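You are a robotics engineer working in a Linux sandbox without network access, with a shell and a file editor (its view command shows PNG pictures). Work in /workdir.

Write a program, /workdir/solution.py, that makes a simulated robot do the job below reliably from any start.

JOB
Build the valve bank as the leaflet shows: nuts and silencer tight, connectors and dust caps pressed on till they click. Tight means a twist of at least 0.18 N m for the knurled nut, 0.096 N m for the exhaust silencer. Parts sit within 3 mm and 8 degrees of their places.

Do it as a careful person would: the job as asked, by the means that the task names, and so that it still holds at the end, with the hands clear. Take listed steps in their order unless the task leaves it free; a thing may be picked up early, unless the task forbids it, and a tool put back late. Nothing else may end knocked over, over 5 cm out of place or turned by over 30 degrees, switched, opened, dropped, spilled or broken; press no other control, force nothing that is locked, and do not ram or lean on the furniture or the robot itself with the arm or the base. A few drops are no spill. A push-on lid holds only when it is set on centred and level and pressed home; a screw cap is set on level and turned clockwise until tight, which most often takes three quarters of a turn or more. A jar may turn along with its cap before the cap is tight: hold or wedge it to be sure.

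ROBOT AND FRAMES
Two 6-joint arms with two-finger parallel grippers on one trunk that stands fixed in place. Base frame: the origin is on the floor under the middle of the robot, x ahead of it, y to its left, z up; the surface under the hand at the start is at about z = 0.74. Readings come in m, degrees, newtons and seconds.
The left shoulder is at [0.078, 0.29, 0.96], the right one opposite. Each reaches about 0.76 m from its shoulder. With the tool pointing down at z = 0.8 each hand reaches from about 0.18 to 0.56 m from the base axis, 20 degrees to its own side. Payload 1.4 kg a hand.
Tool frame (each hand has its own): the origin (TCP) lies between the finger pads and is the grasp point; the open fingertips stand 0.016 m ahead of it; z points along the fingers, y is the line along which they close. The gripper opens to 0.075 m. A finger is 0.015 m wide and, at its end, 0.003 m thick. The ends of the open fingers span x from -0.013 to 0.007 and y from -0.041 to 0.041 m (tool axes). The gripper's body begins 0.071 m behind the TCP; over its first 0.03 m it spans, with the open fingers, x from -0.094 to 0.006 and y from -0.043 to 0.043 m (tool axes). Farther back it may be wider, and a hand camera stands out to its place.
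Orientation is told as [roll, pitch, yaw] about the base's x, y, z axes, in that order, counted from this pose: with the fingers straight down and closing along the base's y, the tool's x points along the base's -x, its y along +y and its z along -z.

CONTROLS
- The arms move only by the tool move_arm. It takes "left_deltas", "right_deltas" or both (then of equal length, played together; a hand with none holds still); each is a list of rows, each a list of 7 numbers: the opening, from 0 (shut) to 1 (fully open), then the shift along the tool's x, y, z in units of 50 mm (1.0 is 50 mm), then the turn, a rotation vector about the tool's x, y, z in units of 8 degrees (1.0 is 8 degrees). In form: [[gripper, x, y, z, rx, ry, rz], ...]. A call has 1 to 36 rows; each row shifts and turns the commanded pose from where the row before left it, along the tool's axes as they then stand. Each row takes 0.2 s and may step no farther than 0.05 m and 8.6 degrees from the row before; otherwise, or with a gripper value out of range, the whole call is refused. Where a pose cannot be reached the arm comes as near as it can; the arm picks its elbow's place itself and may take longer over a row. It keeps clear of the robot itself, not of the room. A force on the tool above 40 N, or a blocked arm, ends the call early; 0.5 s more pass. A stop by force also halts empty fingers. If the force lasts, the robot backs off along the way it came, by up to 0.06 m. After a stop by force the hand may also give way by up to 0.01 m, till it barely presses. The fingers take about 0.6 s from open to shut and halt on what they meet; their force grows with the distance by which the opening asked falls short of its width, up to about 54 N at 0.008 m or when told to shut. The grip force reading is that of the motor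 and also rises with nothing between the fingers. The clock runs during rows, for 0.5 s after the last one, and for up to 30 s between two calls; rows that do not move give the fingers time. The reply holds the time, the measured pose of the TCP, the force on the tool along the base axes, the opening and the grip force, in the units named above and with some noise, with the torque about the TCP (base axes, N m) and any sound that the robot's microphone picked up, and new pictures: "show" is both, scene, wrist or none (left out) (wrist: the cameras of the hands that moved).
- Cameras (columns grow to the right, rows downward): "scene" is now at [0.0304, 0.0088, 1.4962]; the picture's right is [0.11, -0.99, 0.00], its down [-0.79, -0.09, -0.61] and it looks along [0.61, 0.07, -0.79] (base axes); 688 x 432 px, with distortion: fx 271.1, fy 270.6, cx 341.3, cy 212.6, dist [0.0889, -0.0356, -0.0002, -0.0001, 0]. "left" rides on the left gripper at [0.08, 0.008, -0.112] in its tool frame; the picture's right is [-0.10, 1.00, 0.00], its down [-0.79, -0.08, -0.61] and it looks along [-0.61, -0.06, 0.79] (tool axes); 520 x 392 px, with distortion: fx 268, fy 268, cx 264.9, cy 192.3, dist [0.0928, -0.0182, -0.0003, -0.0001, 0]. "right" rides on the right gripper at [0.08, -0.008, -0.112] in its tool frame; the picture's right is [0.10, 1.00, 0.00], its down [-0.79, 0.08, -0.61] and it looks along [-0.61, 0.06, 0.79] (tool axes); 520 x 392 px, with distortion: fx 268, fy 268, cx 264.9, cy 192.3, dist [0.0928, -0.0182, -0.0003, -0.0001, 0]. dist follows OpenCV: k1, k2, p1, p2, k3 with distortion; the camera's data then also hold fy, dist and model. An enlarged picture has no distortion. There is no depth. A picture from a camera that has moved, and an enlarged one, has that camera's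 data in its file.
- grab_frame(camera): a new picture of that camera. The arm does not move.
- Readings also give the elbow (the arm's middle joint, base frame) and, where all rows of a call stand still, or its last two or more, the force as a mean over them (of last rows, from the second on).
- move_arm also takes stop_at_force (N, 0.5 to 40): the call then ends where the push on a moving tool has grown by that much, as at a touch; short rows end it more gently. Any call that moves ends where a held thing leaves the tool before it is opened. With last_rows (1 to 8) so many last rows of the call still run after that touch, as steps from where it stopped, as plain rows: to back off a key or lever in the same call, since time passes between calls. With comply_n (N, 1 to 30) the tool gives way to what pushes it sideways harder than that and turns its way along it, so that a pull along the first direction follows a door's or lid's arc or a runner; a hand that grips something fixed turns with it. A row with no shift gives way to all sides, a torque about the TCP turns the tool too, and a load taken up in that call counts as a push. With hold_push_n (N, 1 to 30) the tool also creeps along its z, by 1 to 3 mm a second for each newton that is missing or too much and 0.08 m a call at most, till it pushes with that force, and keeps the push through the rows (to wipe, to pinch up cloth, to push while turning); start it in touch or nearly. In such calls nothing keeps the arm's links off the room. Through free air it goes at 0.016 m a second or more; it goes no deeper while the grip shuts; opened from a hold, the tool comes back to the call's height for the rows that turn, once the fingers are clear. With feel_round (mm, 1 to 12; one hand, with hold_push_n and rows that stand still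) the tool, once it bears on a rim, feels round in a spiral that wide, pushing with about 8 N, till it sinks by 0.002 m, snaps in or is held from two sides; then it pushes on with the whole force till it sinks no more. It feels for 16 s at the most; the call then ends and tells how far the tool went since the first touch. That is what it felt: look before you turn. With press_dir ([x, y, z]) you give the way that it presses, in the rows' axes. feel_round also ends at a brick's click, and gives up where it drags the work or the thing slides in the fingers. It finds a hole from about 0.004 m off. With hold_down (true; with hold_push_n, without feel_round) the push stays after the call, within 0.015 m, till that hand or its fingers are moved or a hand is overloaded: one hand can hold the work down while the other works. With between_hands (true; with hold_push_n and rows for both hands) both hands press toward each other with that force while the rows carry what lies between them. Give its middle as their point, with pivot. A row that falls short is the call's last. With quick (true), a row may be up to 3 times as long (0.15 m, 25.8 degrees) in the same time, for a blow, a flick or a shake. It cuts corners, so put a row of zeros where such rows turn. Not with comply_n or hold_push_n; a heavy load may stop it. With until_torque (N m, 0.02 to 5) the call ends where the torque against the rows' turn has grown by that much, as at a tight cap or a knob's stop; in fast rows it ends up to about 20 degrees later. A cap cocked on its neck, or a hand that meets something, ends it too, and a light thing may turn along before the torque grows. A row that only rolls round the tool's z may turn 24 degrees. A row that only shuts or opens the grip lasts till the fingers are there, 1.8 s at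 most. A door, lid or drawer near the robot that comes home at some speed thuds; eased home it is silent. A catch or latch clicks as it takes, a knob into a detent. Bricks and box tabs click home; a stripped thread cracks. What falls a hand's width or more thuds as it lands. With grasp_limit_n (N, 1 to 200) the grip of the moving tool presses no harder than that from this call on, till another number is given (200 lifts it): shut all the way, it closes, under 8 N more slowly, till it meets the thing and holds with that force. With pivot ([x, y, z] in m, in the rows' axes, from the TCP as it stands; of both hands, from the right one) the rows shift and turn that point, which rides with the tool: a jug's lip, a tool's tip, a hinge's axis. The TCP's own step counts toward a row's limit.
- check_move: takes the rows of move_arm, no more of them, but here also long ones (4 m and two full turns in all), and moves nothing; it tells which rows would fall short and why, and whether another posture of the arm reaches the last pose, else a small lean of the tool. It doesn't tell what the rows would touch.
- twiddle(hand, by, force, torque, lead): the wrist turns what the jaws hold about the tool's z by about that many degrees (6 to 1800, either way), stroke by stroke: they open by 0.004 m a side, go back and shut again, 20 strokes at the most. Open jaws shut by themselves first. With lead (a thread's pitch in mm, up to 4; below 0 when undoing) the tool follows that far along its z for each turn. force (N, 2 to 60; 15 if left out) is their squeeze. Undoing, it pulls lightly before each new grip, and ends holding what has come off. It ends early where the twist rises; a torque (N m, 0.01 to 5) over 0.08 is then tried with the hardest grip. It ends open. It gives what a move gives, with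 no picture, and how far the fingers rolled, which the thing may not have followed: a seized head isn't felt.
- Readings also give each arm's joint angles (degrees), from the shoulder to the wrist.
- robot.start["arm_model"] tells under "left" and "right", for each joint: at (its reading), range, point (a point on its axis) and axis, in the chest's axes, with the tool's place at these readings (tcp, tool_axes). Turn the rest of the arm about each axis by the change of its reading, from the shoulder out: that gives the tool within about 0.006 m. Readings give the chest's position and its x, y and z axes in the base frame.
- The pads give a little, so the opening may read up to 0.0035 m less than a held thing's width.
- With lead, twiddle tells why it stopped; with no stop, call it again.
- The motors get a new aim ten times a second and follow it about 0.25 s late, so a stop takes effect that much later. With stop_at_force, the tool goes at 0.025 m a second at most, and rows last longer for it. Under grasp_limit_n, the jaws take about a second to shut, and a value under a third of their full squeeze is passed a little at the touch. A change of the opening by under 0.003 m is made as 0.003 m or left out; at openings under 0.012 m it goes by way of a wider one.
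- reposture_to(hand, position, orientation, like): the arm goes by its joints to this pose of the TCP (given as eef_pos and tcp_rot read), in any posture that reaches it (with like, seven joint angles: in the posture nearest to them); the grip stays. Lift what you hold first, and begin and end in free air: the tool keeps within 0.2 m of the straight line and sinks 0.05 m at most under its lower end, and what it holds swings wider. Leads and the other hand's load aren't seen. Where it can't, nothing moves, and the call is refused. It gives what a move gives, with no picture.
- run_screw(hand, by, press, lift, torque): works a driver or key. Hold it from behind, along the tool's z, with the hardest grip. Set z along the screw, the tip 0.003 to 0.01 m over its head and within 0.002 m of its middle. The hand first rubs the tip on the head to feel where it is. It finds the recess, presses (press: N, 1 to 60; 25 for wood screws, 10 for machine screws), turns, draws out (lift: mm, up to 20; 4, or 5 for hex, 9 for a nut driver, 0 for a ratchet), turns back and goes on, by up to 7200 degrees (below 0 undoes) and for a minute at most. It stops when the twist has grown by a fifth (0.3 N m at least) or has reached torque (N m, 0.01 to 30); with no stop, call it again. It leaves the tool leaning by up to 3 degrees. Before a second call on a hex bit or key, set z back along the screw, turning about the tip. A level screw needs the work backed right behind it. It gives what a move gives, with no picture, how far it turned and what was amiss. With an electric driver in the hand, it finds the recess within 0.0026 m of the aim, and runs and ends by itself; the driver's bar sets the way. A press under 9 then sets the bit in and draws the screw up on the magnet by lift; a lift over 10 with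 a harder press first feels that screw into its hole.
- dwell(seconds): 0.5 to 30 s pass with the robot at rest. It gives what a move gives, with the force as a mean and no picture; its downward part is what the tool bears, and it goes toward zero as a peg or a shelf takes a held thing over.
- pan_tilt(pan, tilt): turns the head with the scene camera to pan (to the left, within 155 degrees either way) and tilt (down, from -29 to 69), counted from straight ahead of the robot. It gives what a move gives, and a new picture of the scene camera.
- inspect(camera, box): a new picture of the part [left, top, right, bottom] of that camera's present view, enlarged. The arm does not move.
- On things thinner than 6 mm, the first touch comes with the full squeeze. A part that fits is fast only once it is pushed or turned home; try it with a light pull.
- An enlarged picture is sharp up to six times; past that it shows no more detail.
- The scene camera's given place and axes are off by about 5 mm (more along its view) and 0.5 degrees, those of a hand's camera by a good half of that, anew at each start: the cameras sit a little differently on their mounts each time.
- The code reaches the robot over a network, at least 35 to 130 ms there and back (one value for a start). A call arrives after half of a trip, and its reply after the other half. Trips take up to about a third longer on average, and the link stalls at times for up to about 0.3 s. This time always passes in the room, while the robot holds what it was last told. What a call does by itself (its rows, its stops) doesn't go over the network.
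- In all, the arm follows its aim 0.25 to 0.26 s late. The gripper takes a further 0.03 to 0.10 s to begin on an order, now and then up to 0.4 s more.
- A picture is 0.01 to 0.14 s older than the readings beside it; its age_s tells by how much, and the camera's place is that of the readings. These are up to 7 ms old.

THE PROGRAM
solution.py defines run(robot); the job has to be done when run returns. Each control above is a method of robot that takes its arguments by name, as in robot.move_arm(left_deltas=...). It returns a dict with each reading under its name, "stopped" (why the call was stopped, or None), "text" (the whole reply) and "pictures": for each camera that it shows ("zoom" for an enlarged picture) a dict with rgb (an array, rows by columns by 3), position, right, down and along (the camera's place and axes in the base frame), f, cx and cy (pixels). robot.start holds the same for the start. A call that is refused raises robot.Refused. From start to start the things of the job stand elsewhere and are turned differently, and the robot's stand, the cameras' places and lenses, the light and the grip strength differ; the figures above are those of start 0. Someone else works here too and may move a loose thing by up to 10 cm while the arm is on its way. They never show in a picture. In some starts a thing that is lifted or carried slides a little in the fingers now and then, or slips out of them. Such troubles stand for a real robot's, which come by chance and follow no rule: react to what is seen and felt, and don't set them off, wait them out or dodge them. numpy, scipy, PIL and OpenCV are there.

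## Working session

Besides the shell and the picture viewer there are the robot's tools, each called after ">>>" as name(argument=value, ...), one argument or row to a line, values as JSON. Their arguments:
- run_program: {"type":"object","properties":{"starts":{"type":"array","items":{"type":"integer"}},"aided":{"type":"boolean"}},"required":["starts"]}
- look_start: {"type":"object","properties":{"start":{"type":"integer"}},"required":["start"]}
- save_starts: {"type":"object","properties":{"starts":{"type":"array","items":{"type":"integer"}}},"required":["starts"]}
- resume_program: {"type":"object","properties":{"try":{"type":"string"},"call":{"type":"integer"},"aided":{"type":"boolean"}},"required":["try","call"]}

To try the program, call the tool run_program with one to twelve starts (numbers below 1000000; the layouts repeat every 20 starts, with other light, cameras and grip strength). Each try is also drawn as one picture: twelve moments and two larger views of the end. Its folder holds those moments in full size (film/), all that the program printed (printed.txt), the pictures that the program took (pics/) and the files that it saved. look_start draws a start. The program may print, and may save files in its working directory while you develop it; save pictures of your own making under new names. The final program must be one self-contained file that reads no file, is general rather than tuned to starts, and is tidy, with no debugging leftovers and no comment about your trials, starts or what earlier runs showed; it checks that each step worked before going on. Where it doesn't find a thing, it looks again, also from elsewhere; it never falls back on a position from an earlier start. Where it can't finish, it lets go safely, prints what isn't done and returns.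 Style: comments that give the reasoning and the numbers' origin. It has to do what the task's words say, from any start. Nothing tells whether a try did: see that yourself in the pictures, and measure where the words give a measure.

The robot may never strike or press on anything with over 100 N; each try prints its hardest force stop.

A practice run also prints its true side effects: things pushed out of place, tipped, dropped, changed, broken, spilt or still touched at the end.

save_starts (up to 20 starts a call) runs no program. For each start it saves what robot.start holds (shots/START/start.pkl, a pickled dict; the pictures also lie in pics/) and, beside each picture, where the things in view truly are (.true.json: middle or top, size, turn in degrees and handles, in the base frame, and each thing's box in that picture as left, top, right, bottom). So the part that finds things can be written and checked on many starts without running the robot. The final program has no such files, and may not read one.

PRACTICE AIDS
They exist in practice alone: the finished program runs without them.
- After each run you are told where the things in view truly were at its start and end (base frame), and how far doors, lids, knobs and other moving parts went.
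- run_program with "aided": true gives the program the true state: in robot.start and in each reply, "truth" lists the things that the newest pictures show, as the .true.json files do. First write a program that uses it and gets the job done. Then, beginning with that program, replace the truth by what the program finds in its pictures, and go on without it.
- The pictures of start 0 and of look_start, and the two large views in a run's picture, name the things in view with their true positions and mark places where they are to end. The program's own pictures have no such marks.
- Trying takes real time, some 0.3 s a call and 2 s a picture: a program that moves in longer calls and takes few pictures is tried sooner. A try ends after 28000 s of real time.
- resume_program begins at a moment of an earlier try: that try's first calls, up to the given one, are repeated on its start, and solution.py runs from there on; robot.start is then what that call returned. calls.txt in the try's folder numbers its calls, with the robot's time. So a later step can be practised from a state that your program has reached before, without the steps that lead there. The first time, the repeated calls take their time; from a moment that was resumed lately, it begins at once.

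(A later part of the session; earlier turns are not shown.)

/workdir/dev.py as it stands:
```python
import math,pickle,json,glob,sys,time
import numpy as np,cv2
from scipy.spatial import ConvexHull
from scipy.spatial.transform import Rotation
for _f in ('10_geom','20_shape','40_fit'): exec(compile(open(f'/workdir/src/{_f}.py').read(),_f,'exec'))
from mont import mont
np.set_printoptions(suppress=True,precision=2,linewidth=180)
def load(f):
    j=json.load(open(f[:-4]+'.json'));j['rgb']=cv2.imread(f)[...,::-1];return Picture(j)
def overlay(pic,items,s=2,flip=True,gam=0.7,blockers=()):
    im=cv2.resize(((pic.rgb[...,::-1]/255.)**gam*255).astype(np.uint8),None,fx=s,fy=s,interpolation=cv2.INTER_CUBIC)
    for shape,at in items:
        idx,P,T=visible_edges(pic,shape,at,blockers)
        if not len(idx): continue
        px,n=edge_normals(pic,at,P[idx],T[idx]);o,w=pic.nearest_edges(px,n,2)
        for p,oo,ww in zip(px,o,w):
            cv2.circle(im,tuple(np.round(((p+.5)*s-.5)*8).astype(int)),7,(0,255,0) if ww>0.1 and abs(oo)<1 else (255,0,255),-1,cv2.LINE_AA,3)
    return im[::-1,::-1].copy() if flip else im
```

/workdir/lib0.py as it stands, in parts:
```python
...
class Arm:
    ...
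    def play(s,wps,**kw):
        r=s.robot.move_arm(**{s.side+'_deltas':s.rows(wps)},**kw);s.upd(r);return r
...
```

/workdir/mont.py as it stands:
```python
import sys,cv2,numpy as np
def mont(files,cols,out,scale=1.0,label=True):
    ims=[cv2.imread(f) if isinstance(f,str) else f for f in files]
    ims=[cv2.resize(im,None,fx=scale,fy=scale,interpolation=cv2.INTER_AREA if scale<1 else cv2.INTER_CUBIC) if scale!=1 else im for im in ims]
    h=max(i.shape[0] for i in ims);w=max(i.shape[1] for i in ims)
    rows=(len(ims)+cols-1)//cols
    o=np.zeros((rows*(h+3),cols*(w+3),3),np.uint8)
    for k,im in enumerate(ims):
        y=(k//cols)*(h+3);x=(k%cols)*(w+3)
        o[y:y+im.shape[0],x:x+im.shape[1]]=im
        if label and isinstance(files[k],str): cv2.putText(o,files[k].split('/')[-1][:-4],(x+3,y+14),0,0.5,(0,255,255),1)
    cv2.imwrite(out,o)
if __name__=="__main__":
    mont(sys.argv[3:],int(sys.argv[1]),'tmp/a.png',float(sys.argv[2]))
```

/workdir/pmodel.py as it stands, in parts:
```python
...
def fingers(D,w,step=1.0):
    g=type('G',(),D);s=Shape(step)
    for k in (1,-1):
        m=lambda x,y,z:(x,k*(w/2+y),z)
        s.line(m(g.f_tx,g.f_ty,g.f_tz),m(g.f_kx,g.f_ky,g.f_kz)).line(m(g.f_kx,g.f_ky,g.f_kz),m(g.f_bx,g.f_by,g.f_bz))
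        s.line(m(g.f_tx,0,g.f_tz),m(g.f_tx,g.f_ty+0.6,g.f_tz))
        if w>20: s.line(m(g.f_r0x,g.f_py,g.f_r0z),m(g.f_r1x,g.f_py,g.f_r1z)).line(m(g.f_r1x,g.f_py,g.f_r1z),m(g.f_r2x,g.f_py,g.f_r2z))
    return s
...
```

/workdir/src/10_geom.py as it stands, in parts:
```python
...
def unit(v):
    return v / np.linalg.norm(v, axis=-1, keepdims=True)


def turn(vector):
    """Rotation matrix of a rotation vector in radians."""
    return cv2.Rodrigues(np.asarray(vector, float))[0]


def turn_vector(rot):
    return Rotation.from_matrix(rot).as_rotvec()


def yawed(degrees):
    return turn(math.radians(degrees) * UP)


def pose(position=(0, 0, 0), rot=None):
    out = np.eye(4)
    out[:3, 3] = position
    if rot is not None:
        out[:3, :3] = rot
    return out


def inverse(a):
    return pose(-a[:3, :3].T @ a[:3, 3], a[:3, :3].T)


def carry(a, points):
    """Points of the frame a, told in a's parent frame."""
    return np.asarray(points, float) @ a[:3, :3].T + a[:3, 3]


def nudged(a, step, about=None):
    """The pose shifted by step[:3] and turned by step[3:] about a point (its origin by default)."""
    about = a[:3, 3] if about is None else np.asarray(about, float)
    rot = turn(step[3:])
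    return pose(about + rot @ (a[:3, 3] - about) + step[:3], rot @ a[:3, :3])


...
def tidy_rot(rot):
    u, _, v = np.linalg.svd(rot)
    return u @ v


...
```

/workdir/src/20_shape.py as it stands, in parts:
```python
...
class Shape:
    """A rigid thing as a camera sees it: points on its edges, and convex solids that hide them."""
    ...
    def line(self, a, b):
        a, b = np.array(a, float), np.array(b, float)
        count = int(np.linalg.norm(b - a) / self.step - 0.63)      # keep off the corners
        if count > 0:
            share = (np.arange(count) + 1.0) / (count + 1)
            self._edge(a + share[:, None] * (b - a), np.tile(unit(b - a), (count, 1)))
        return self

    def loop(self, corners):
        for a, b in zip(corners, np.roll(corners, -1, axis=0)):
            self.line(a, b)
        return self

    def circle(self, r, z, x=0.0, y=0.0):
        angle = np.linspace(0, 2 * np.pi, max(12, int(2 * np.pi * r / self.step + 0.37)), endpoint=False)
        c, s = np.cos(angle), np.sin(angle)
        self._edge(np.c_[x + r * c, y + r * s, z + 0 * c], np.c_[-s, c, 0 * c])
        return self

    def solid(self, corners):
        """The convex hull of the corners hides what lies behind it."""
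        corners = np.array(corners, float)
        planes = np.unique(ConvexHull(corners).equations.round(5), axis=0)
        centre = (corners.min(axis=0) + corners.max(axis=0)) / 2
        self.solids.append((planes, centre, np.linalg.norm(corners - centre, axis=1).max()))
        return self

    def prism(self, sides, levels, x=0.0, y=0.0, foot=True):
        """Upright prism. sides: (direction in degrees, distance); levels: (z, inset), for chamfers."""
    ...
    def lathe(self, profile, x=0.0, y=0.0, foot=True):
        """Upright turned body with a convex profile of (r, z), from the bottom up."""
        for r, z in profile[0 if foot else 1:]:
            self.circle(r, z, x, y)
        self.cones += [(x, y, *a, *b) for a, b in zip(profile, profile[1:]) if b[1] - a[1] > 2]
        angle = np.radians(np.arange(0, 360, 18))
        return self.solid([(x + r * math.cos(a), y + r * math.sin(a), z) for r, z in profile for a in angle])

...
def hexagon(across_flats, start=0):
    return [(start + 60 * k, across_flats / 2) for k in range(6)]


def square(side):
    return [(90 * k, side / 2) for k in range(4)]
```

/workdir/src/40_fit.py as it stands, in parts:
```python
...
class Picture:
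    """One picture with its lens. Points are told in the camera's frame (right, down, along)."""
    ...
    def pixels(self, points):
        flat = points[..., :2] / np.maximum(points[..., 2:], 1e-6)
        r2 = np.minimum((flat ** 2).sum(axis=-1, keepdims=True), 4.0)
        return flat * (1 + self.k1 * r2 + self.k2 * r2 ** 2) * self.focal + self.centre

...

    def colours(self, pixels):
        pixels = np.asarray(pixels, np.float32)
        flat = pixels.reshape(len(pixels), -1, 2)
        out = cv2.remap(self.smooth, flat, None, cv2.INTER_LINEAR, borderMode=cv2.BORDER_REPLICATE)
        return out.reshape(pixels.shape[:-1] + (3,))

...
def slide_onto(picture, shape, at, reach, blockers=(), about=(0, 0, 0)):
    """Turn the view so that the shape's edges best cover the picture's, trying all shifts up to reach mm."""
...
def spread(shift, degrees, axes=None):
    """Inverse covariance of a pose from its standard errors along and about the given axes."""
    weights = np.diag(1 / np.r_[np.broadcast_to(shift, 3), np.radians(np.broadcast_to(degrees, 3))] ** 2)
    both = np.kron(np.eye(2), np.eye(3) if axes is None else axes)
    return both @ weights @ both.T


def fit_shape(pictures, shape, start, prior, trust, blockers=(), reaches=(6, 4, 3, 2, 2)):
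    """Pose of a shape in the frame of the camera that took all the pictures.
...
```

```bash
cd /workdir
cat > src/00_head.py <<'E'
"""Builds the valve bank."""

import math

import cv2
import numpy as np
from scipy.spatial import ConvexHull
from scipy.spatial.transform import Rotation


E
cat > src/30_models.py <<'E'
# ---------------------------------------------------------------- the things
# Sizes were measured by fitting these shapes to close pictures from several sides.
# The bank's frame: origin on the block's top at the middle tube, x away from its label, y left.

TABLE_Z = 740.0
MAT_Z = 748.0
BLOCK_Z = 774.0
STATIONS = (72.0, 0.0, -72.0)       # y of the three tubes, from the left
TUBE_TOP = 71.0
NIPPLE_X, NIPPLE_TOP = -37.0, 14.0
EXHAUST = (-22.2, -123.9)
PLUG_X, PLUG_Z = 37.0, 30.0         # where a connector sits, in its coil's frame


def bank_shape(step):
    s = Shape(step)
    s.box(-60.25, 59.65, -179.4, 139.35, -34, -30.8, foot=False)
    # The block's edges are bevelled: in front its lower rim shows, at the back its upper one.
    s.loop(np.array([(-52.05, -148, -0.3), (-52.05, 108, -0.3), (29.6, 108, 0), (29.6, -148, 0)]))
    s.solid([(x, y, z) for y in (-148, 108) for x, z in ((-52.05, -0.3), (29.6, 0), (-52.05, -31), (29.6, -31))])
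    s.circle(5.3, 0, *EXHAUST)
    for y in STATIONS:
        s.lathe([(4.96, 0), (4.96, 58.1)], 0, y)
        s.lathe([(4.05, 58.7), (4.05, 69.8), (2.9, 70.9)], 0, y, foot=False)
        for side in (1, -1):
            s.lathe([(2, 0), (2, 19)], 10, y + side * 20.8, foot=False)
        s.prism(hexagon(17), [(0.85, 0), (3.9, 0), (4.85, 0.95)], NIPPLE_X, y)
        s.lathe([(5.95, 4.85), (5.95, 12.9), (4.95, 13.9)], NIPPLE_X, y, foot=False).circle(2.85, 13.9, NIPPLE_X, y)
    for side in (1, -1):            # the clamps only hide things
        s.solid([(x, -20 + side * y, z) for x in (-15, 15) for y in (120, 151) for z in (-0.5, 10)])
        s.solid([(x, -20 + side * y, z) for x in (-15, 15) for y in (127, 151) for z in (-31, 0)])
    return s


def washer_shape(step, radius, height, bore):
    profile = [(radius - 0.55, 0), (radius, 0.55), (radius, height - 0.62), (radius - 0.62, height)]
    return Shape(step).lathe(profile).circle(bore, height)


def cap_shape(step):
    return Shape(step).lathe([(8.45, 0), (9, 0.55), (9, 13.3), (8.28, 14)]).circle(9, 9.9).circle(9, 11.15)


def coil_shape(step):
    s = Shape(step).box(-18.1, 17.8, -18, 18, 0, 42).circle(5.25, 42).circle(10.5, 42)
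    s.loop(np.array([(-18.2, y, z) for y, z in ((13.2, 10.1), (13.2, 32.55), (-13.2, 32.55), (-13.2, 10.1))]))
    s.box(16, 49.8, -16.1, 16.1, 1.8, 30, 2.05)
    s.box(27.9, 46.1, -9.1, 9.1, 30, 34.8, foot=False)
    for y in (5, -5):
        s.box(32, 38, y - 0.5, y + 0.5, 34.8, 44, foot=False)
    return s.box(41.5, 42.5, -3, 3, 34.8, 44, foot=False)


def connector_shape(step):
    s = Shape(step).prism(square(28), [(0, 0), (15, 0)])
    s.prism([(45 * k, 18.95 if k % 2 else 14) for k in range(8)], [(16.2, 0), (28.85, 0)])
    top = np.array([(x, y, 30.05) for x, y in ((12.8, 12.8), (-12.8, 12.8), (-12.8, -12.8), (12.8, -12.8))])
    return s.loop(top).solid(np.vstack([top, top * (1, 1, 0.5)])).circle(3.95, 30.4)


def silencer_shape(step):
    """The origin is at the underside of the hexagon."""
    s = Shape(step).prism(hexagon(18.25), [(0, 1), (1, 0), (8, 0), (9, 1)])
    return s.lathe([(7.97, 10), (6.2, 27.05), (5.2, 28.05)])


FINGERTIP = np.array([5.5, 0.0, 16.0])      # the fingers' farthest corner, in the tool's frame
FULL_OPENING = 75.0


def finger_outline():
    """The outline of the fully open fingers, as the hand's camera sees it."""
    s = Shape(1.0)
    for side in (1, -1):
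        for path in ([(7, 0, 13.7), (7, 2.8, 13.7)],
                     [(7, 2.2, 13.7), (7, 7.0, -12.9), (7, 22.6, -50.2)],
                     [(-6.85, 0, 12.75), (-17.45, 0, 0.75), (-38.6, 0, -32.2)]):
            path = (np.array(path) + (0, FULL_OPENING / 2, 0)) * (1, side, 1)
            for a, b in zip(path, path[1:]):
                s.line(a, b)
    return s


def gripper_solids(opening):
    s = Shape().solid([(x, y, z) for x in (-94, 7) for y in (-75, 75) for z in (-60, -100)])
    sections = [(16, 5.5, 4, 2.3), (12.8, 7, -7, 2.6), (0.75, 7, -17.5, 4.8), (-13, 7, -27, 7.1), (-62, 7, -60, 31)]
    for side in (1, -1):
        for part in (sections[:4], sections[3:]):
            s.solid([(x, side * (opening / 2 + y), z) for z, front, back, thick in part for x in (front, back) for y in (0, thick)])
    return s


E
cat > src/50_hand.py <<'E'
# ---------------------------------------------------------------- an arm and its hand

def skew(v):
    return np.array([[0, -v[2], v[1]], [v[2], 0, -v[0]], [-v[1], v[0], 0]])


def hand_rot(yaw, tilt):
    """Tool axes with the fingers leaning outward by tilt degrees, in the direction yaw."""
    return yawed(yaw) @ turn((0, -math.radians(tilt), 0)) @ TOOL_DOWN


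class Chain:
    """The arm's kinematics, from robot.start["arm_model"]; the third entry there is no joint."""

    JOINTS = [0, 1, 3, 4, 5, 6]

    def __init__(self, model, chest):
        self.home = np.radians(model["at"])[self.JOINTS]
        self.limits = np.radians(model["range"])[self.JOINTS]
        self.points = carry(chest, 1000 * np.array(model["point"])[self.JOINTS])
        self.axes = unit(np.array(model["axis"])[self.JOINTS]) @ chest[:3, :3].T
        self.tool = chest @ pose(1000 * np.array(model["tcp"]), tidy_rot(np.array(model["tool_axes"]).T))

    def forward(self, q):
        """The tool's pose and its Jacobian."""
        frame, points, axes = np.eye(4), [], []
        for point, axis, angle in zip(self.points, self.axes, q - self.home):
            points.append(carry(frame, point))
            axes.append(frame[:3, :3] @ axis)
            rot = turn(axis * angle)
            frame = frame @ pose(point - rot @ point, rot)
        tool = frame @ self.tool
        return tool, np.vstack([np.cross(axes, tool[:3, 3] - np.array(points)).T, np.transpose(axes)])

    def solve(self, target, q):
        """Joint angles for a tool pose, from a first guess, and the mm by which they miss it."""
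        scale = np.array([1, 1, 1, 200, 200, 200.0])
        for _ in range(40):
            tool, jacobian = self.forward(q)
            miss, jacobian = scale * gap(tool, target), scale[:, None] * jacobian
            if np.linalg.norm(miss) < 0.02:
                break
            step = np.linalg.solve(jacobian.T @ jacobian + 10 * np.eye(6), jacobian.T @ miss)
            q = np.clip(q + step * min(1, 0.3 / np.abs(step).max()), *self.limits.T)
        return q, float(np.linalg.norm(miss))

    def slack(self, target):
        """Degrees left before the elbow is straight or a wrist joint is at its end; below 0 out of reach."""
        q, miss = self.solve(target, self.home)
        q = np.degrees(q)
        return -miss if miss > 0.5 else min(q[2] - 12, 2 * (88 - abs(q[3])), 2 * (88 - abs(q[4] - 90)), 118 - abs(q[5]))


class PoseError:
    """Kalman filter for the step from the tool's read pose to its true one, fed by the hand's pictures.

    The step is linear in: an offset of each joint, an offset of the whole arm, the sag of the three
    pitch joints, the play in the base joint, a smooth rest (random waves over the joint angles) and
    a passing rest that is forgotten as the arm moves on. The sizes are those seen when the hands'
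    cameras were located on the bank from a few dozen poses.
    """

    PLAY = math.radians(0.14)
    PASSING = np.array([0.5, 0.5, 0.6, 0.002, 0.002, 0.0015])

    def __init__(self, chain):
        self.chain = chain
        random = np.random.default_rng(0)
        self.waves = random.normal(size=(24, 6)) / 0.6
        self.phases = random.uniform(0, 2 * np.pi, 24)
        self.state = np.zeros(6 + 6 + 4 + 3 + 1 + 6 * 24)
        self.covariance = np.eye(len(self.state))
        self.state[19] = 2.5                # the play is scaled so that its usual size is 2.5 deviations
        self.joints, self.play = chain.home, 0.0

    def play_at(self, q):
        """The base joint's link lags its motor: -1 to 1 across the play."""
        return float(np.clip(self.play - (q[0] - self.joints[0]) / self.PLAY, -1, 1))

    def kept(self, q):
        return math.exp(-np.abs(q - self.joints).max() / math.radians(25))

    def features(self, q):
        tool, jacobian = self.chain.forward(q)
        arm = tool[:3, 3] - (490, 0, BLOCK_Z)
        whole = np.c_[np.eye(6, 3) * 5, np.r_[np.cross(UP, arm), UP] * 0.01]
        lever = np.abs(jacobian[2, 1:4]) / (450, 250, 150)      # the load's lever on each pitch joint
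        waves = np.cos(self.waves @ q + self.phases) / math.sqrt(12)
        return np.c_[np.diag(self.PASSING) * self.kept(q), jacobian * math.radians(2.2), whole,
                     jacobian[:, 1:4] * lever * math.radians(1.0), jacobian[:, 0] * self.play_at(q) * self.PLAY / 2.5,
                     np.kron(waves, np.diag([1, 1, 1, 0.002, 0.002, 0.002]))]

    def at(self, q):
        return self.features(q) @ self.state

    def moved(self, q, forget=0.0):
        kept = self.kept(q) * (1 - forget)
        self.state[:6] *= kept
        self.covariance[:6] *= kept
        self.covariance[:, :6] *= kept
        self.covariance[:6, :6] += (1 - kept ** 2) * np.eye(6)
        self.play, self.joints = self.play_at(q), q

    def learn(self, link, before, after, step):
        """Take in a fit that moved link @ state by step and shrank its covariance from before to after."""
        gain = self.covariance @ link.T @ np.linalg.inv(before)
        self.state = self.state + gain @ step
        self.covariance = self.covariance - gain @ (before - after) @ gain.T


class Hand:
    """Moves are given as true poses of the tool; the pose error is taken off before they are sent."""

    def __init__(self, robot, side):
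        self.robot, self.side = robot, side
        start = robot.start
        chest = pose(1000 * np.array(start["chest position"]), tidy_rot(np.array(start["chest axes"]).T))
        self.chain = Chain(start["arm_model"][side], chest)
        self.error = PoseError(self.chain)
        self.sounds = []
        self.take(start)
        self.aim = self.read
        self.opening = self.width
        self.load = None                    # (shape, its pose in the tool's frame) of what the hand holds
        picture = Picture(start["pictures"][side])
        self.nominal_mount = inverse(picture.camera) @ self.read    # the tool in the camera's frame
        self.mount = self.nominal_mount

    # ---- readings

    def take(self, reply):
        key = self.side + "_"
        if key + "eef_pos" not in reply:
            return reply
        rot = Rotation.from_euler("xyz", reply[key + "tcp_rot"], degrees=True).as_matrix() @ TOOL_DOWN
        self.set_read(pose(1000 * np.array(reply[key + "eef_pos"]), rot))
        self.width = 1000 * reply[key + "grip_width"]
        self.force = np.array(reply[key + "contact_force"])
        self.torque = np.array(reply[key + "ft_torque"])
        self.stopped = reply["stopped"]
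        self.reply = reply
        return reply

    def set_read(self, read):
        self.read = read
        self.joints = self.chain.solve(read, self.error.joints)[0]
        self.error.moved(self.joints)

    @property
    def tool(self):
        return nudged(self.read, self.error.at(self.joints))

    @property
    def camera(self):
        return self.tool @ inverse(self.mount)

    def reading_for(self, target):
        q, read = self.joints, nudged(target, -self.error.at(self.joints))
        for _ in range(2):
            q = self.chain.solve(read, q)[0]
            read = nudged(target, -self.error.at(q))
        return read

    # ---- moving

    def rows_to(self, aims, openings=None):
        rows = []
        for k, aim in enumerate(aims):
            step = inverse(self.aim) @ aim
            opening = self.opening if openings is None else openings[k]
            rows.append([float(v) for v in (np.clip(opening / FULL_OPENING, 0, 1), *step[:3, 3] / 50,
                                            *np.degrees(turn_vector(step[:3, :3])) / 8)])
            self.aim = aim
        return rows

    def send(self, aims, openings=None, **options):
        """Play one row for each aim. False if the call was stopped or fell short."""
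        for first in range(0, len(aims), 36):
            rows = self.rows_to(aims[first:first + 36], openings and openings[first:first + 36])
            reply = self.take(self.robot.move_arm(**{self.side + "_deltas": rows}, **options))
            if self.stopped or "out of reach" in reply["text"]:
                self.aim = self.read        # the robot's own aim starts again from about here
                return False
        return True

    @staticmethod
    def between(a, b, step, degrees=7.0):
        way = gap(a, b)
        count = max(1, math.ceil(np.linalg.norm(way[:3]) / step), math.ceil(np.degrees(np.linalg.norm(way[3:])) / degrees))
        return [nudged(a, way * k / count) for k in range(1, count + 1)]

    def move(self, *targets, step=30.0, **options):
        """Straight lines through the targets, easing into the last one."""
        aims = [self.aim]
        for target in targets:
            aims += self.between(aims[-1], self.reading_for(target), step)
        aims[-1:] = [nudged(aims[-2], share * gap(aims[-2], aims[-1])) for share in (0.6, 0.9, 1.0, 1.0)]
        return self.send(aims[1:], **options)

    def settle(self, target, level=0.5, height=1.0, tries=8, point=FINGERTIP):
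        """Correct the aim until a point of the tool is within these mm of where the target has it."""
        for _ in range(tries + 1):
            miss = carry(target, point) - carry(self.tool, point)
            if math.hypot(*miss[:2]) < level and abs(miss[2]) < height:
                return True
            if _ < tries:
                aim = nudged(self.aim, 0.7 * gap(self.read, self.reading_for(target)))
                self.send(self.between(self.aim, aim, 10.0) + [aim])
        return False

    def grip(self, opening, **options):
        self.opening = opening
        self.send([self.aim] * 3, **options)

    # ---- looking

    def picture(self, point=None, span=None):
        """A picture of the hand's camera: the whole view, or span mm across round a point of the room."""
        if point is None:
            picture = Picture(self.take(self.robot.grab_frame(camera=self.side))["pictures"][self.side])
        else:
            lens = Picture(self.robot.start["pictures"][self.side])
            box = lens.box_round(carry(inverse(self.camera), point), span)
            picture = Picture(self.take(self.robot.inspect(camera=self.side, box=box))["pictures"]["zoom"])
        self.set_read(picture.camera @ self.nominal_mount)
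        return picture

    def blockers(self, margin=1.0, load=True):
        out = [(gripper_solids(self.width), self.mount, margin)]
        if self.load and load:
            out.append((self.load[0], self.mount @ self.load[1], margin))
        return out

    def calibrate(self):
        """Find where the camera sits on its mount, from the outline of the open fingers."""
        pictures = [self.picture(), self.picture(carry(self.tool, (-5, 0, -8)), 130)]
        outline = finger_outline()
        start = pose(slide_onto(pictures[0], outline, self.nominal_mount, 8)[:3, 3], self.nominal_mount[:3, :3])
        fit = fit_shape(pictures, outline, start, self.nominal_mount, spread(2.5, 0.25), reaches=(8, 6, 4, 3, 2, 2))
        self.mount = fit.at
        return fit.share

    def sight(self, picture, shape, where, doubt=None, others=(), least=0.5):
        """Fit a shape that stands at about where (covariance doubt), learn from it, and return its pose.

        None if less than the least share of its edges is found.
        """
        camera = self.camera
        back = inverse(camera)
        prior = back @ where
        to_camera = np.kron(np.eye(2), back[:3, :3])
        lever = np.eye(6)
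        lever[:3, 3:] = -skew(where[:3, 3] - self.read[:3, 3])
        link = -to_camera @ lever @ self.error.features(self.joints)
        own = np.linalg.inv(spread(0.1, 0.04)) + (0 if doubt is None else doubt)
        before = link @ self.error.covariance @ link.T + to_camera @ own @ to_camera.T
        blockers = self.blockers() + [(other, back @ at, 0.5) for other, at in others]
        fit = search_shape(picture, shape, prior, before, blockers)
        self.last_fit = fit
        if fit.share < least or fit.count < 30:
            return None
        self.error.learn(link, before, fit.covariance, gap(prior, fit.at))
        return self.camera @ fit.at


E
python3 - <<'E'
s=open('/workdir/src/40_fit.py').read()
s=s.replace('''    def colours(self''','''    def box_round(self, point, span):
        """The box to enlarge for span mm across at a point; enlarging is sharp up to six times."""
        size = np.array([self.width, self.height], float)
        half = size / 2 * np.clip(span * self.focal[0] / point[2] / self.width, 1 / 6, 0.999)
        middle = np.clip(self.pixels(point), half, size - half)
        return [int(round(v)) for v in (*(middle - half), *(middle + half))]

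    def colours(self''')
s+='''def search_shape(picture, shape, prior, covariance, blockers=(), enough=0.7):
    """Fit a shape from a rough pose: where it is expected and, unless that fits well, wherever it could be."""
    trust = np.linalg.inv(covariance)
    sideways = math.sqrt(np.linalg.eigvalsh(covariance[:2, :2])[-1])
    best = None
    if sideways < 1.5:
        best = fit_shape([picture], shape, prior, prior, trust, blockers)
    twist = max(math.sqrt(covariance[5, 5]), 0.02)
    for roll in (0, 1, -1, 2, -2):
        if best and best.share > enough:
            break
        start = slide_onto(picture, shape, nudged(prior, np.r_[0, 0, 0, 0, 0, roll * twist]), 4 + 3 * sideways, blockers)
        fit = fit_shape([picture], shape, start, prior, trust / 2, blockers, reaches=(12, 10, 8, 6, 4, 3, 2, 2))
        fit = fit_shape([picture], shape, fit.at, prior, trust, blockers, reaches=(2,))
        if not best or fit.share > best.share:
            best = fit
    return best


'''
open('/workdir/src/40_fit.py','w').write(s)
s=open('/workdir/dev.py').read()
s=s.replace("for _f in ('10_geom','20_shape','40_fit'): exec(compile(open(f'/workdir/src/{_f}.py').read(),_f,'exec'))","for _f in sorted(glob.glob('/workdir/src/*.py')): exec(compile(open(_f).read(),_f,'exec'))")
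open('/workdir/dev.py','w').write(s)
E
cat > build.py <<'E'
import sys,glob
s=''.join(open(f).read() for f in sorted(glob.glob('/workdir/src/*.py'))).rstrip()+'\n'
for f in sys.argv[1:]: s+='\n\n'+open(f).read()
open('/workdir/solution.py','w').write(s)
compile(s,'solution.py','exec')
E
cat > dbg.py <<'E'
# ---- development logging
import pickle as _pk, time as _time
np.set_printoptions(suppress=True,precision=2,linewidth=200)
_LOG=open('log.txt','w')
def log(*a):
    print(*a,file=_LOG,flush=True)
def g6(v): return np.round(np.asarray(v)*[1,1,1,57.3,57.3,57.3],2)
def extra(r):
    keep=[l for l in r['text'].split('\n') if not any(l.startswith(k) for k in('clock','left_','right_','chest','head pan')) and 'allow a turn' not in l]
    return ' | '.join(keep)
E
cat > exp1.py <<'E'
def run(robot):
    h=Hand(robot,'right');log('mount',h.calibrate(),g6(gap(inverse(h.nominal_mount),inverse(h.mount))),list(h.robot.grab_frame(camera='right').keys()))
    bank=bank_shape(2.0);W=pose([487,-10,774])
    def tip(p,yaw,tilt):
        R=hand_rot(yaw,tilt);return pose(carry(W,p)-R@FINGERTIP,R)
    def see():
        t0=h.tool;r=h.sight(h.picture(),bank,W);log(' see',r is not None,round(h.last_fit.share,2),h.last_fit.count,g6(gap(t0,h.tool)))
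    for p,y,t in (([-90,-100,110],10,15),([-40,-40,100],50,25),([-20,0,100],0,30),([-30,36,60],35,35)):
        h.move(tip(p,y,t));see()
    h.grip(0)
    rng=np.random.default_rng(0);N=[]
    for k in range(10):
        T=tip(np.array([-35,36,30])+rng.normal(size=3)*3,35,35);h.move(T);n=0
        while not h.settle(T,0.35,1.0,0) and n<12: h.settle(T,0.35,1.0,1);n+=1
        N.append(n);see()
    log('settle',N)
    for yaw,tilt,p in ((35,35,[-35,36,0]),(0,20,[-35,-105,0])):
        h.move(tip(np.array(p)+[0,0,40],yaw,tilt));T=tip(np.array(p)+[0,0,4],yaw,tilt);h.move(T);h.settle(T);see();h.settle(T);a0=h.aim;r0=h.read
        for k in range(1,18):
            dz=k*2 if k<6 else 10+(k-5)*4
            ok=h.send(h.between(h.aim,nudged(a0,np.r_[0,0,-dz,0,0,0]),1.5)+[nudged(a0,np.r_[0,0,-dz,0,0,0])]*2)
            log(dz,g6(gap(r0,h.read)),'tip',carry(inverse(W)@h.tool,FINGERTIP),h.force,h.torque,extra(h.reply))
            if k in (5,9): h.error.moved(h.joints,1.0);see();log('  tip',carry(inverse(W)@h.tool,FINGERTIP))
            if not ok or h.force[2]>26: break
        h.error.moved(h.joints,1.0);see();log('  tip',carry(inverse(W)@h.tool,FINGERTIP))
        h.move(tip(np.array(p)+[0,0,40],yaw,tilt));log('after',g6(gap(h.aim,h.read)));see()
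E
python3 build.py dbg.py exp1.py
```

```text
(no output)
```

>>> run_program(
  starts=[2],
)

```text
start 2: the program ran to its end; ended at 195 s after 183 calls; force stops 0; side effects: none; picture: runs/008_start2/film.png
truly, at the start (base frame, m): steel spacer middle [0.442, 0.372, 0.752], turned -98.0 degrees; seal ring middle [0.502, 0.364, 0.752], turned -98.0 degrees; solenoid coil middle [0.593, 0.351, 0.77], turned -98.0 degrees; steel spacer middle [0.432, 0.301, 0.752], turned -98.0 degrees; seal ring middle [0.492, 0.292, 0.752], turned -98.0 degrees; solenoid coil middle [0.583, 0.28, 0.77], turned -98.0 degrees; steel spacer middle [0.422, 0.23, 0.752], turned -98.0 degrees; seal ring middle [0.482, 0.221, 0.752], turned -98.0 degrees; solenoid coil middle [0.573, 0.208, 0.77], turned -98.0 degrees; knurled nut middle [0.52, -0.246, 0.754], turned -77.0 degrees; valve connector middle [0.585, -0.231, 0.763], turned -77.0 degrees; dust cap middle [0.462, -0.26, 0.755], turned -77.0 degrees; knurled nut middle [0.537, -0.316, 0.754], turned -77.0 degrees; valve connector middle [0.602, -0.301, 0.763], turned -77.0 degrees; dust cap middle [0.479, -0.33, 0.755], turned -77.0 degrees; knurled nut middle [0.553, -0.386, 0.754], turned -77.0 degrees
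truly, at the end (base frame, m): steel spacer middle [0.442, 0.372, 0.752], turned -98.0 degrees; seal ring middle [0.502, 0.364, 0.752], turned -98.0 degrees; solenoid coil middle [0.593, 0.351, 0.77], turned -98.0 degrees; steel spacer middle [0.432, 0.301, 0.752], turned -98.0 degrees; seal ring middle [0.492, 0.292, 0.752], turned -98.0 degrees; solenoid coil middle [0.583, 0.28, 0.77], turned -98.0 degrees; steel spacer middle [0.422, 0.23, 0.752], turned -98.0 degrees; seal ring middle [0.482, 0.221, 0.752], turned -98.0 degrees; solenoid coil middle [0.573, 0.208, 0.77], turned -98.0 degrees; knurled nut middle [0.52, -0.246, 0.754], turned -77.0 degrees; valve connector middle [0.585, -0.231, 0.763], turned -77.0 degrees; dust cap middle [0.462, -0.26, 0.755], turned -77.0 degrees; knurled nut middle [0.537, -0.316, 0.754], turned -77.0 degrees; valve connector middle [0.602, -0.301, 0.763], turned -77.0 degrees; dust cap middle [0.479, -0.33, 0.755], turned -77.0 degrees; knurled nut middle [0.553, -0.386, 0.754], turned -77.0 degrees
```

```bash
cd /workdir; cat $(ls -d runs/* | tail -1)/log.txt | cut -c1-260
```

```text
mount 0.9841628959276018 [ 0.33  0.1  -3.37 -0.03 -0.25 -0.22] ['stopped', 'text', 'taken', 'pictures']
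 see True 0.79 1047 [-7.58 -3.95 -6.6  -0.46  1.84  1.84]
 see True 0.79 1107 [-0.25 -1.65  0.71 -0.34  0.07 -0.01]
 see True 0.8 750 [-0.45  1.13  0.81  0.15 -0.29  0.1 ]
 see True 0.84 804 [ 1.37 -0.2   0.5  -0.16 -0.19 -0.16]
 see True 0.84 700 [ 0.54  1.12 -0.24  0.03  0.03  0.04]
 see True 0.84 714 [ 0.37 -0.38  0.54 -0.04 -0.06 -0.2 ]
 see True 0.85 681 [ 0.53 -0.64  0.29 -0.03 -0.04 -0.09]
 see True 0.85 726 [ 0.25 -0.12  0.83 -0.02  0.04 -0.09]
 see True 0.86 710 [ 0.1  -0.1   0.7  -0.07 -0.04 -0.17]
 see True 0.84 726 [ 0.25 -0.11  0.67 -0.03 -0.08 -0.19]
 see True 0.86 676 [-0.04  0.19  0.79 -0.03 -0.01 -0.01]
 see True 0.84 702 [ 0.    0.17  0.62  0.03 -0.07 -0.1 ]
 see True 0.85 699 [ 0.6  -0.79  0.76 -0.01 -0.06 -0.2 ]
 see True 0.83 718 [ 0.13  0.04  1.    0.04 -0.   -0.06]
settle [12, 2, 12, 5, 12, 3, 5, 12, 8, 12]
 see True 0.85 629 [ 0.46 -0.44  0.55 -0.02 -0.08 -0.12]
2 [ 0.1 -0.2 -0.1  0.   0.   0. ] tip [-35.07  36.43   3.5 ] [ 1.  -0.1  0.5] [0.01 0.05 0.06] 
4 [ 0.1  0.  -1.2  0.   0.   0. ] tip [-34.94  36.49   2.4 ] [ 0.  -0.1 -0.2] [-0.02  0.05  0.04] 
6 [-0.4  -0.3  -3.1  -0.05  0.08  0.  ] tip [-35.42  36.12   0.52] [-1.6 -1.2  0.1] [0.01 0.04 0.02] 
8 [-0.4  -0.2  -3.8  -0.05  0.08  0.  ] tip [-35.41  36.22  -0.18] [ 0.6 -0.5  3.3] [0.02 0.05 0.05] 
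10 [-0.4  -0.3  -4.   -0.05  0.08  0.  ] tip [-35.48  36.2   -0.38] [-1.  -1.6  3.3] [0.   0.07 0.04] 
 see True 0.83 615 [ 0.25  0.2   1.09 -0.01 -0.08 -0.1 ]
  tip [-35.42  36.53   0.75]
14 [-0.4  -0.3  -4.3  -0.05  0.08  0.  ] tip [-35.9   36.72  -0.33] [-1.7 -1.7  6.1] [-0.03  0.08  0.07] 
18 [-0.2   0.1  -4.6  -0.07 -0.04 -0.06] tip [-35.24  36.62  -0.64] [-2.1 -2.1  7.1] [-0.07  0.16  0.07] 
22 [-0.1   0.   -4.8  -0.07 -0.04 -0.06] tip [-35.26  36.66  -0.84] [-3.4 -2.3  8.6] [-0.07  0.14  0.04] 
26 [ 0.1  -0.3  -5.1  -0.13 -0.09 -0.12] tip [-35.1   36.41  -1.14] [-4.5 -3.2 11.4] [-0.07  0.15  0.02] 
 see True 0.83 616 [-0.19  0.09  2.02 -0.01 -0.05 -0.07]
  tip [-35.37  36.53   0.69]
30 [-0.1  -0.2  -5.3  -0.13 -0.09 -0.12] tip [-35.54  36.6   -0.26] [-4.5 -4.2 13.2] [-0.08  0.2  -0.02] 
34 [ 0.   -0.2  -5.7  -0.13 -0.09 -0.12] tip [-35.49  36.67  -0.66] [-5.  -5.4 15.2] [-0.13  0.23  0.  ] 
38 [ 0.1  -0.5  -5.9  -0.13 -0.09 -0.12] tip [-35.64  36.66  -0.86] [-6.5 -5.2 16.4] [-0.15  0.22 -0.02] 
42 [-0.2  -0.2  -6.2  -0.13 -0.09 -0.12] tip [-35.58  36.54  -1.16] [-8.  -7.4 17.8] [-0.14  0.26  0.02] 
46 [-0.3  -0.1  -6.7  -0.2  -0.13 -0.18] tip [-35.63  36.58  -1.66] [-10.   -9.   19.2] [-0.11  0.24 -0.01] 
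50 [-0.2  -0.2  -7.   -0.2  -0.13 -0.18] tip [-35.64  36.62  -1.96] [-10.2  -8.   22.2] [-0.16  0.27  0.03] 
54 [-0.3   0.   -7.3  -0.2  -0.13 -0.18] tip [-35.62  36.68  -2.26] [-11.2  -9.4  24.5] [-0.18  0.26  0.02] 
58 [-0.2  -0.1  -7.7  -0.2  -0.13 -0.18] tip [-35.64  36.72  -2.65] [-13.6 -11.   26.1] [-0.13  0.32 -0.04] 
 see True 0.86 615 [ 0.04 -0.02  4.14 -0.   -0.17 -0.05]
  tip [-35.37  36.55   0.62]
after [-1.18  0.4  -4.86 -0.3  -0.01  0.15]
 see True 0.84 690 [ 0.11 -0.02 -2.22 -0.02  0.07 -0.08]
 see True 0.9 707 [-0.08 -1.65 -0.01  0.1   0.09 -0.04]
2 [-0.6  0.1 -0.8  0.  -0.  -0.2] tip [ -34.97 -105.04    3.1 ] [-1.  -0.5  0.9] [ 0.02  0.   -0.01] 
4 [-0.3   0.2  -1.    0.09 -0.1  -0.16] tip [ -34.73 -104.76    2.87] [-2.1 -0.9 -0.1] [-0.03  0.07  0.02] 
6 [ 0.    0.7  -2.8   0.18 -0.21 -0.13] tip [ -34.29 -104.44    1.08] [-0.5 -0.4  1.5] [-0.01  0.    0.02] 
8 [ 0.4   0.9  -4.    0.18 -0.21 -0.23] tip [ -33.86 -104.28   -0.09] [0.6 1.6 1.7] [-0.04  0.06  0.01] 
10 [ 0.4   0.8  -4.1   0.18 -0.21 -0.23] tip [ -33.91 -104.28   -0.18] [-0.3 -0.5  2.6] [ 0.    0.01 -0.04] 
 see True 0.9 698 [ 0.36 -0.88  0.48  0.02  0.04 -0.01]
  tip [ -33.59 -104.83    0.35]
14 [ 0.4   0.9  -4.3   0.18 -0.21 -0.23] tip [ -33.89 -104.69   -0.17] [ 0.4 -0.8  3.5] [-0.05  0.1   0.01] 
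18 [ 0.6   0.8  -4.3   0.18 -0.21 -0.23] tip [ -33.77 -104.61   -0.17] [ 0.6 -0.1  6. ] [-0.03  0.06 -0.01] 
22 [ 0.6   0.8  -4.6   0.18 -0.21 -0.23] tip [ -33.77 -104.61   -0.47] [-0.9  0.5  8.2] [ 0.01  0.1  -0.03] 
26 [ 0.6   0.9  -5.    0.17 -0.31 -0.22] tip [ -33.63 -104.75   -0.88] [-1.  -0.5 10.5] [ 0.02  0.12 -0.01] 
 see True 0.89 699 [ 0.07 -0.53  1.31  0.01  0.07  0.01]
  tip [ -33.6  -104.82    0.3 ]
30 [ 0.6   1.   -5.2   0.17 -0.31 -0.22] tip [ -33.54 -104.67   -0.09] [-0.9  0.2 11.5] [-0.04  0.18 -0.02] 
34 [ 0.6   1.1  -5.7   0.17 -0.31 -0.22] tip [ -33.49 -104.66   -0.58] [-2.2 -0.7 13.3] [-0.04  0.18 -0.01] 
38 [ 0.6   1.1  -6.    0.17 -0.31 -0.12] tip [ -33.5  -104.62   -0.88] [-3.3 -1.1 16.3] [-0.05  0.19 -0.07] 
42 [ 0.6   1.1  -6.2   0.17 -0.31 -0.12] tip [ -33.5  -104.62   -1.08] [-2.6 -0.3 16.2] [-0.06  0.22 -0.03] 
46 [ 0.5   0.8  -6.4   0.17 -0.31 -0.12] tip [ -33.7  -104.68   -1.27] [-4.  -1.8 19.3] [-0.07  0.24 -0.07] 
50 [ 0.5   0.9  -6.6   0.08 -0.3  -0.16] tip [ -33.53 -104.96   -1.47] [-4.7 -1.4 21.4] [-0.09  0.26 -0.05] 
54 [ 0.7   0.9  -7.1   0.08 -0.3  -0.06] tip [ -33.38 -104.83   -1.96] [-5.7 -1.9 22.3] [-0.08  0.3  -0.02] 
58 [ 0.5   1.4  -7.3   0.08 -0.3  -0.06] tip [ -33.32 -104.88   -2.16] [-6.7 -2.9 24.5] [-0.01  0.32 -0.06] 
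 see True 0.89 700 [-0.24 -0.22  3.17  0.04 -0.07  0.09]
  tip [ -33.58 -104.8     0.22]
after [-1.16 -0.29 -3.16 -0.19  0.48  0.07]
 see True 0.86 865 [ 0.12  0.   -1.85 -0.1   0.1  -0.02]
```

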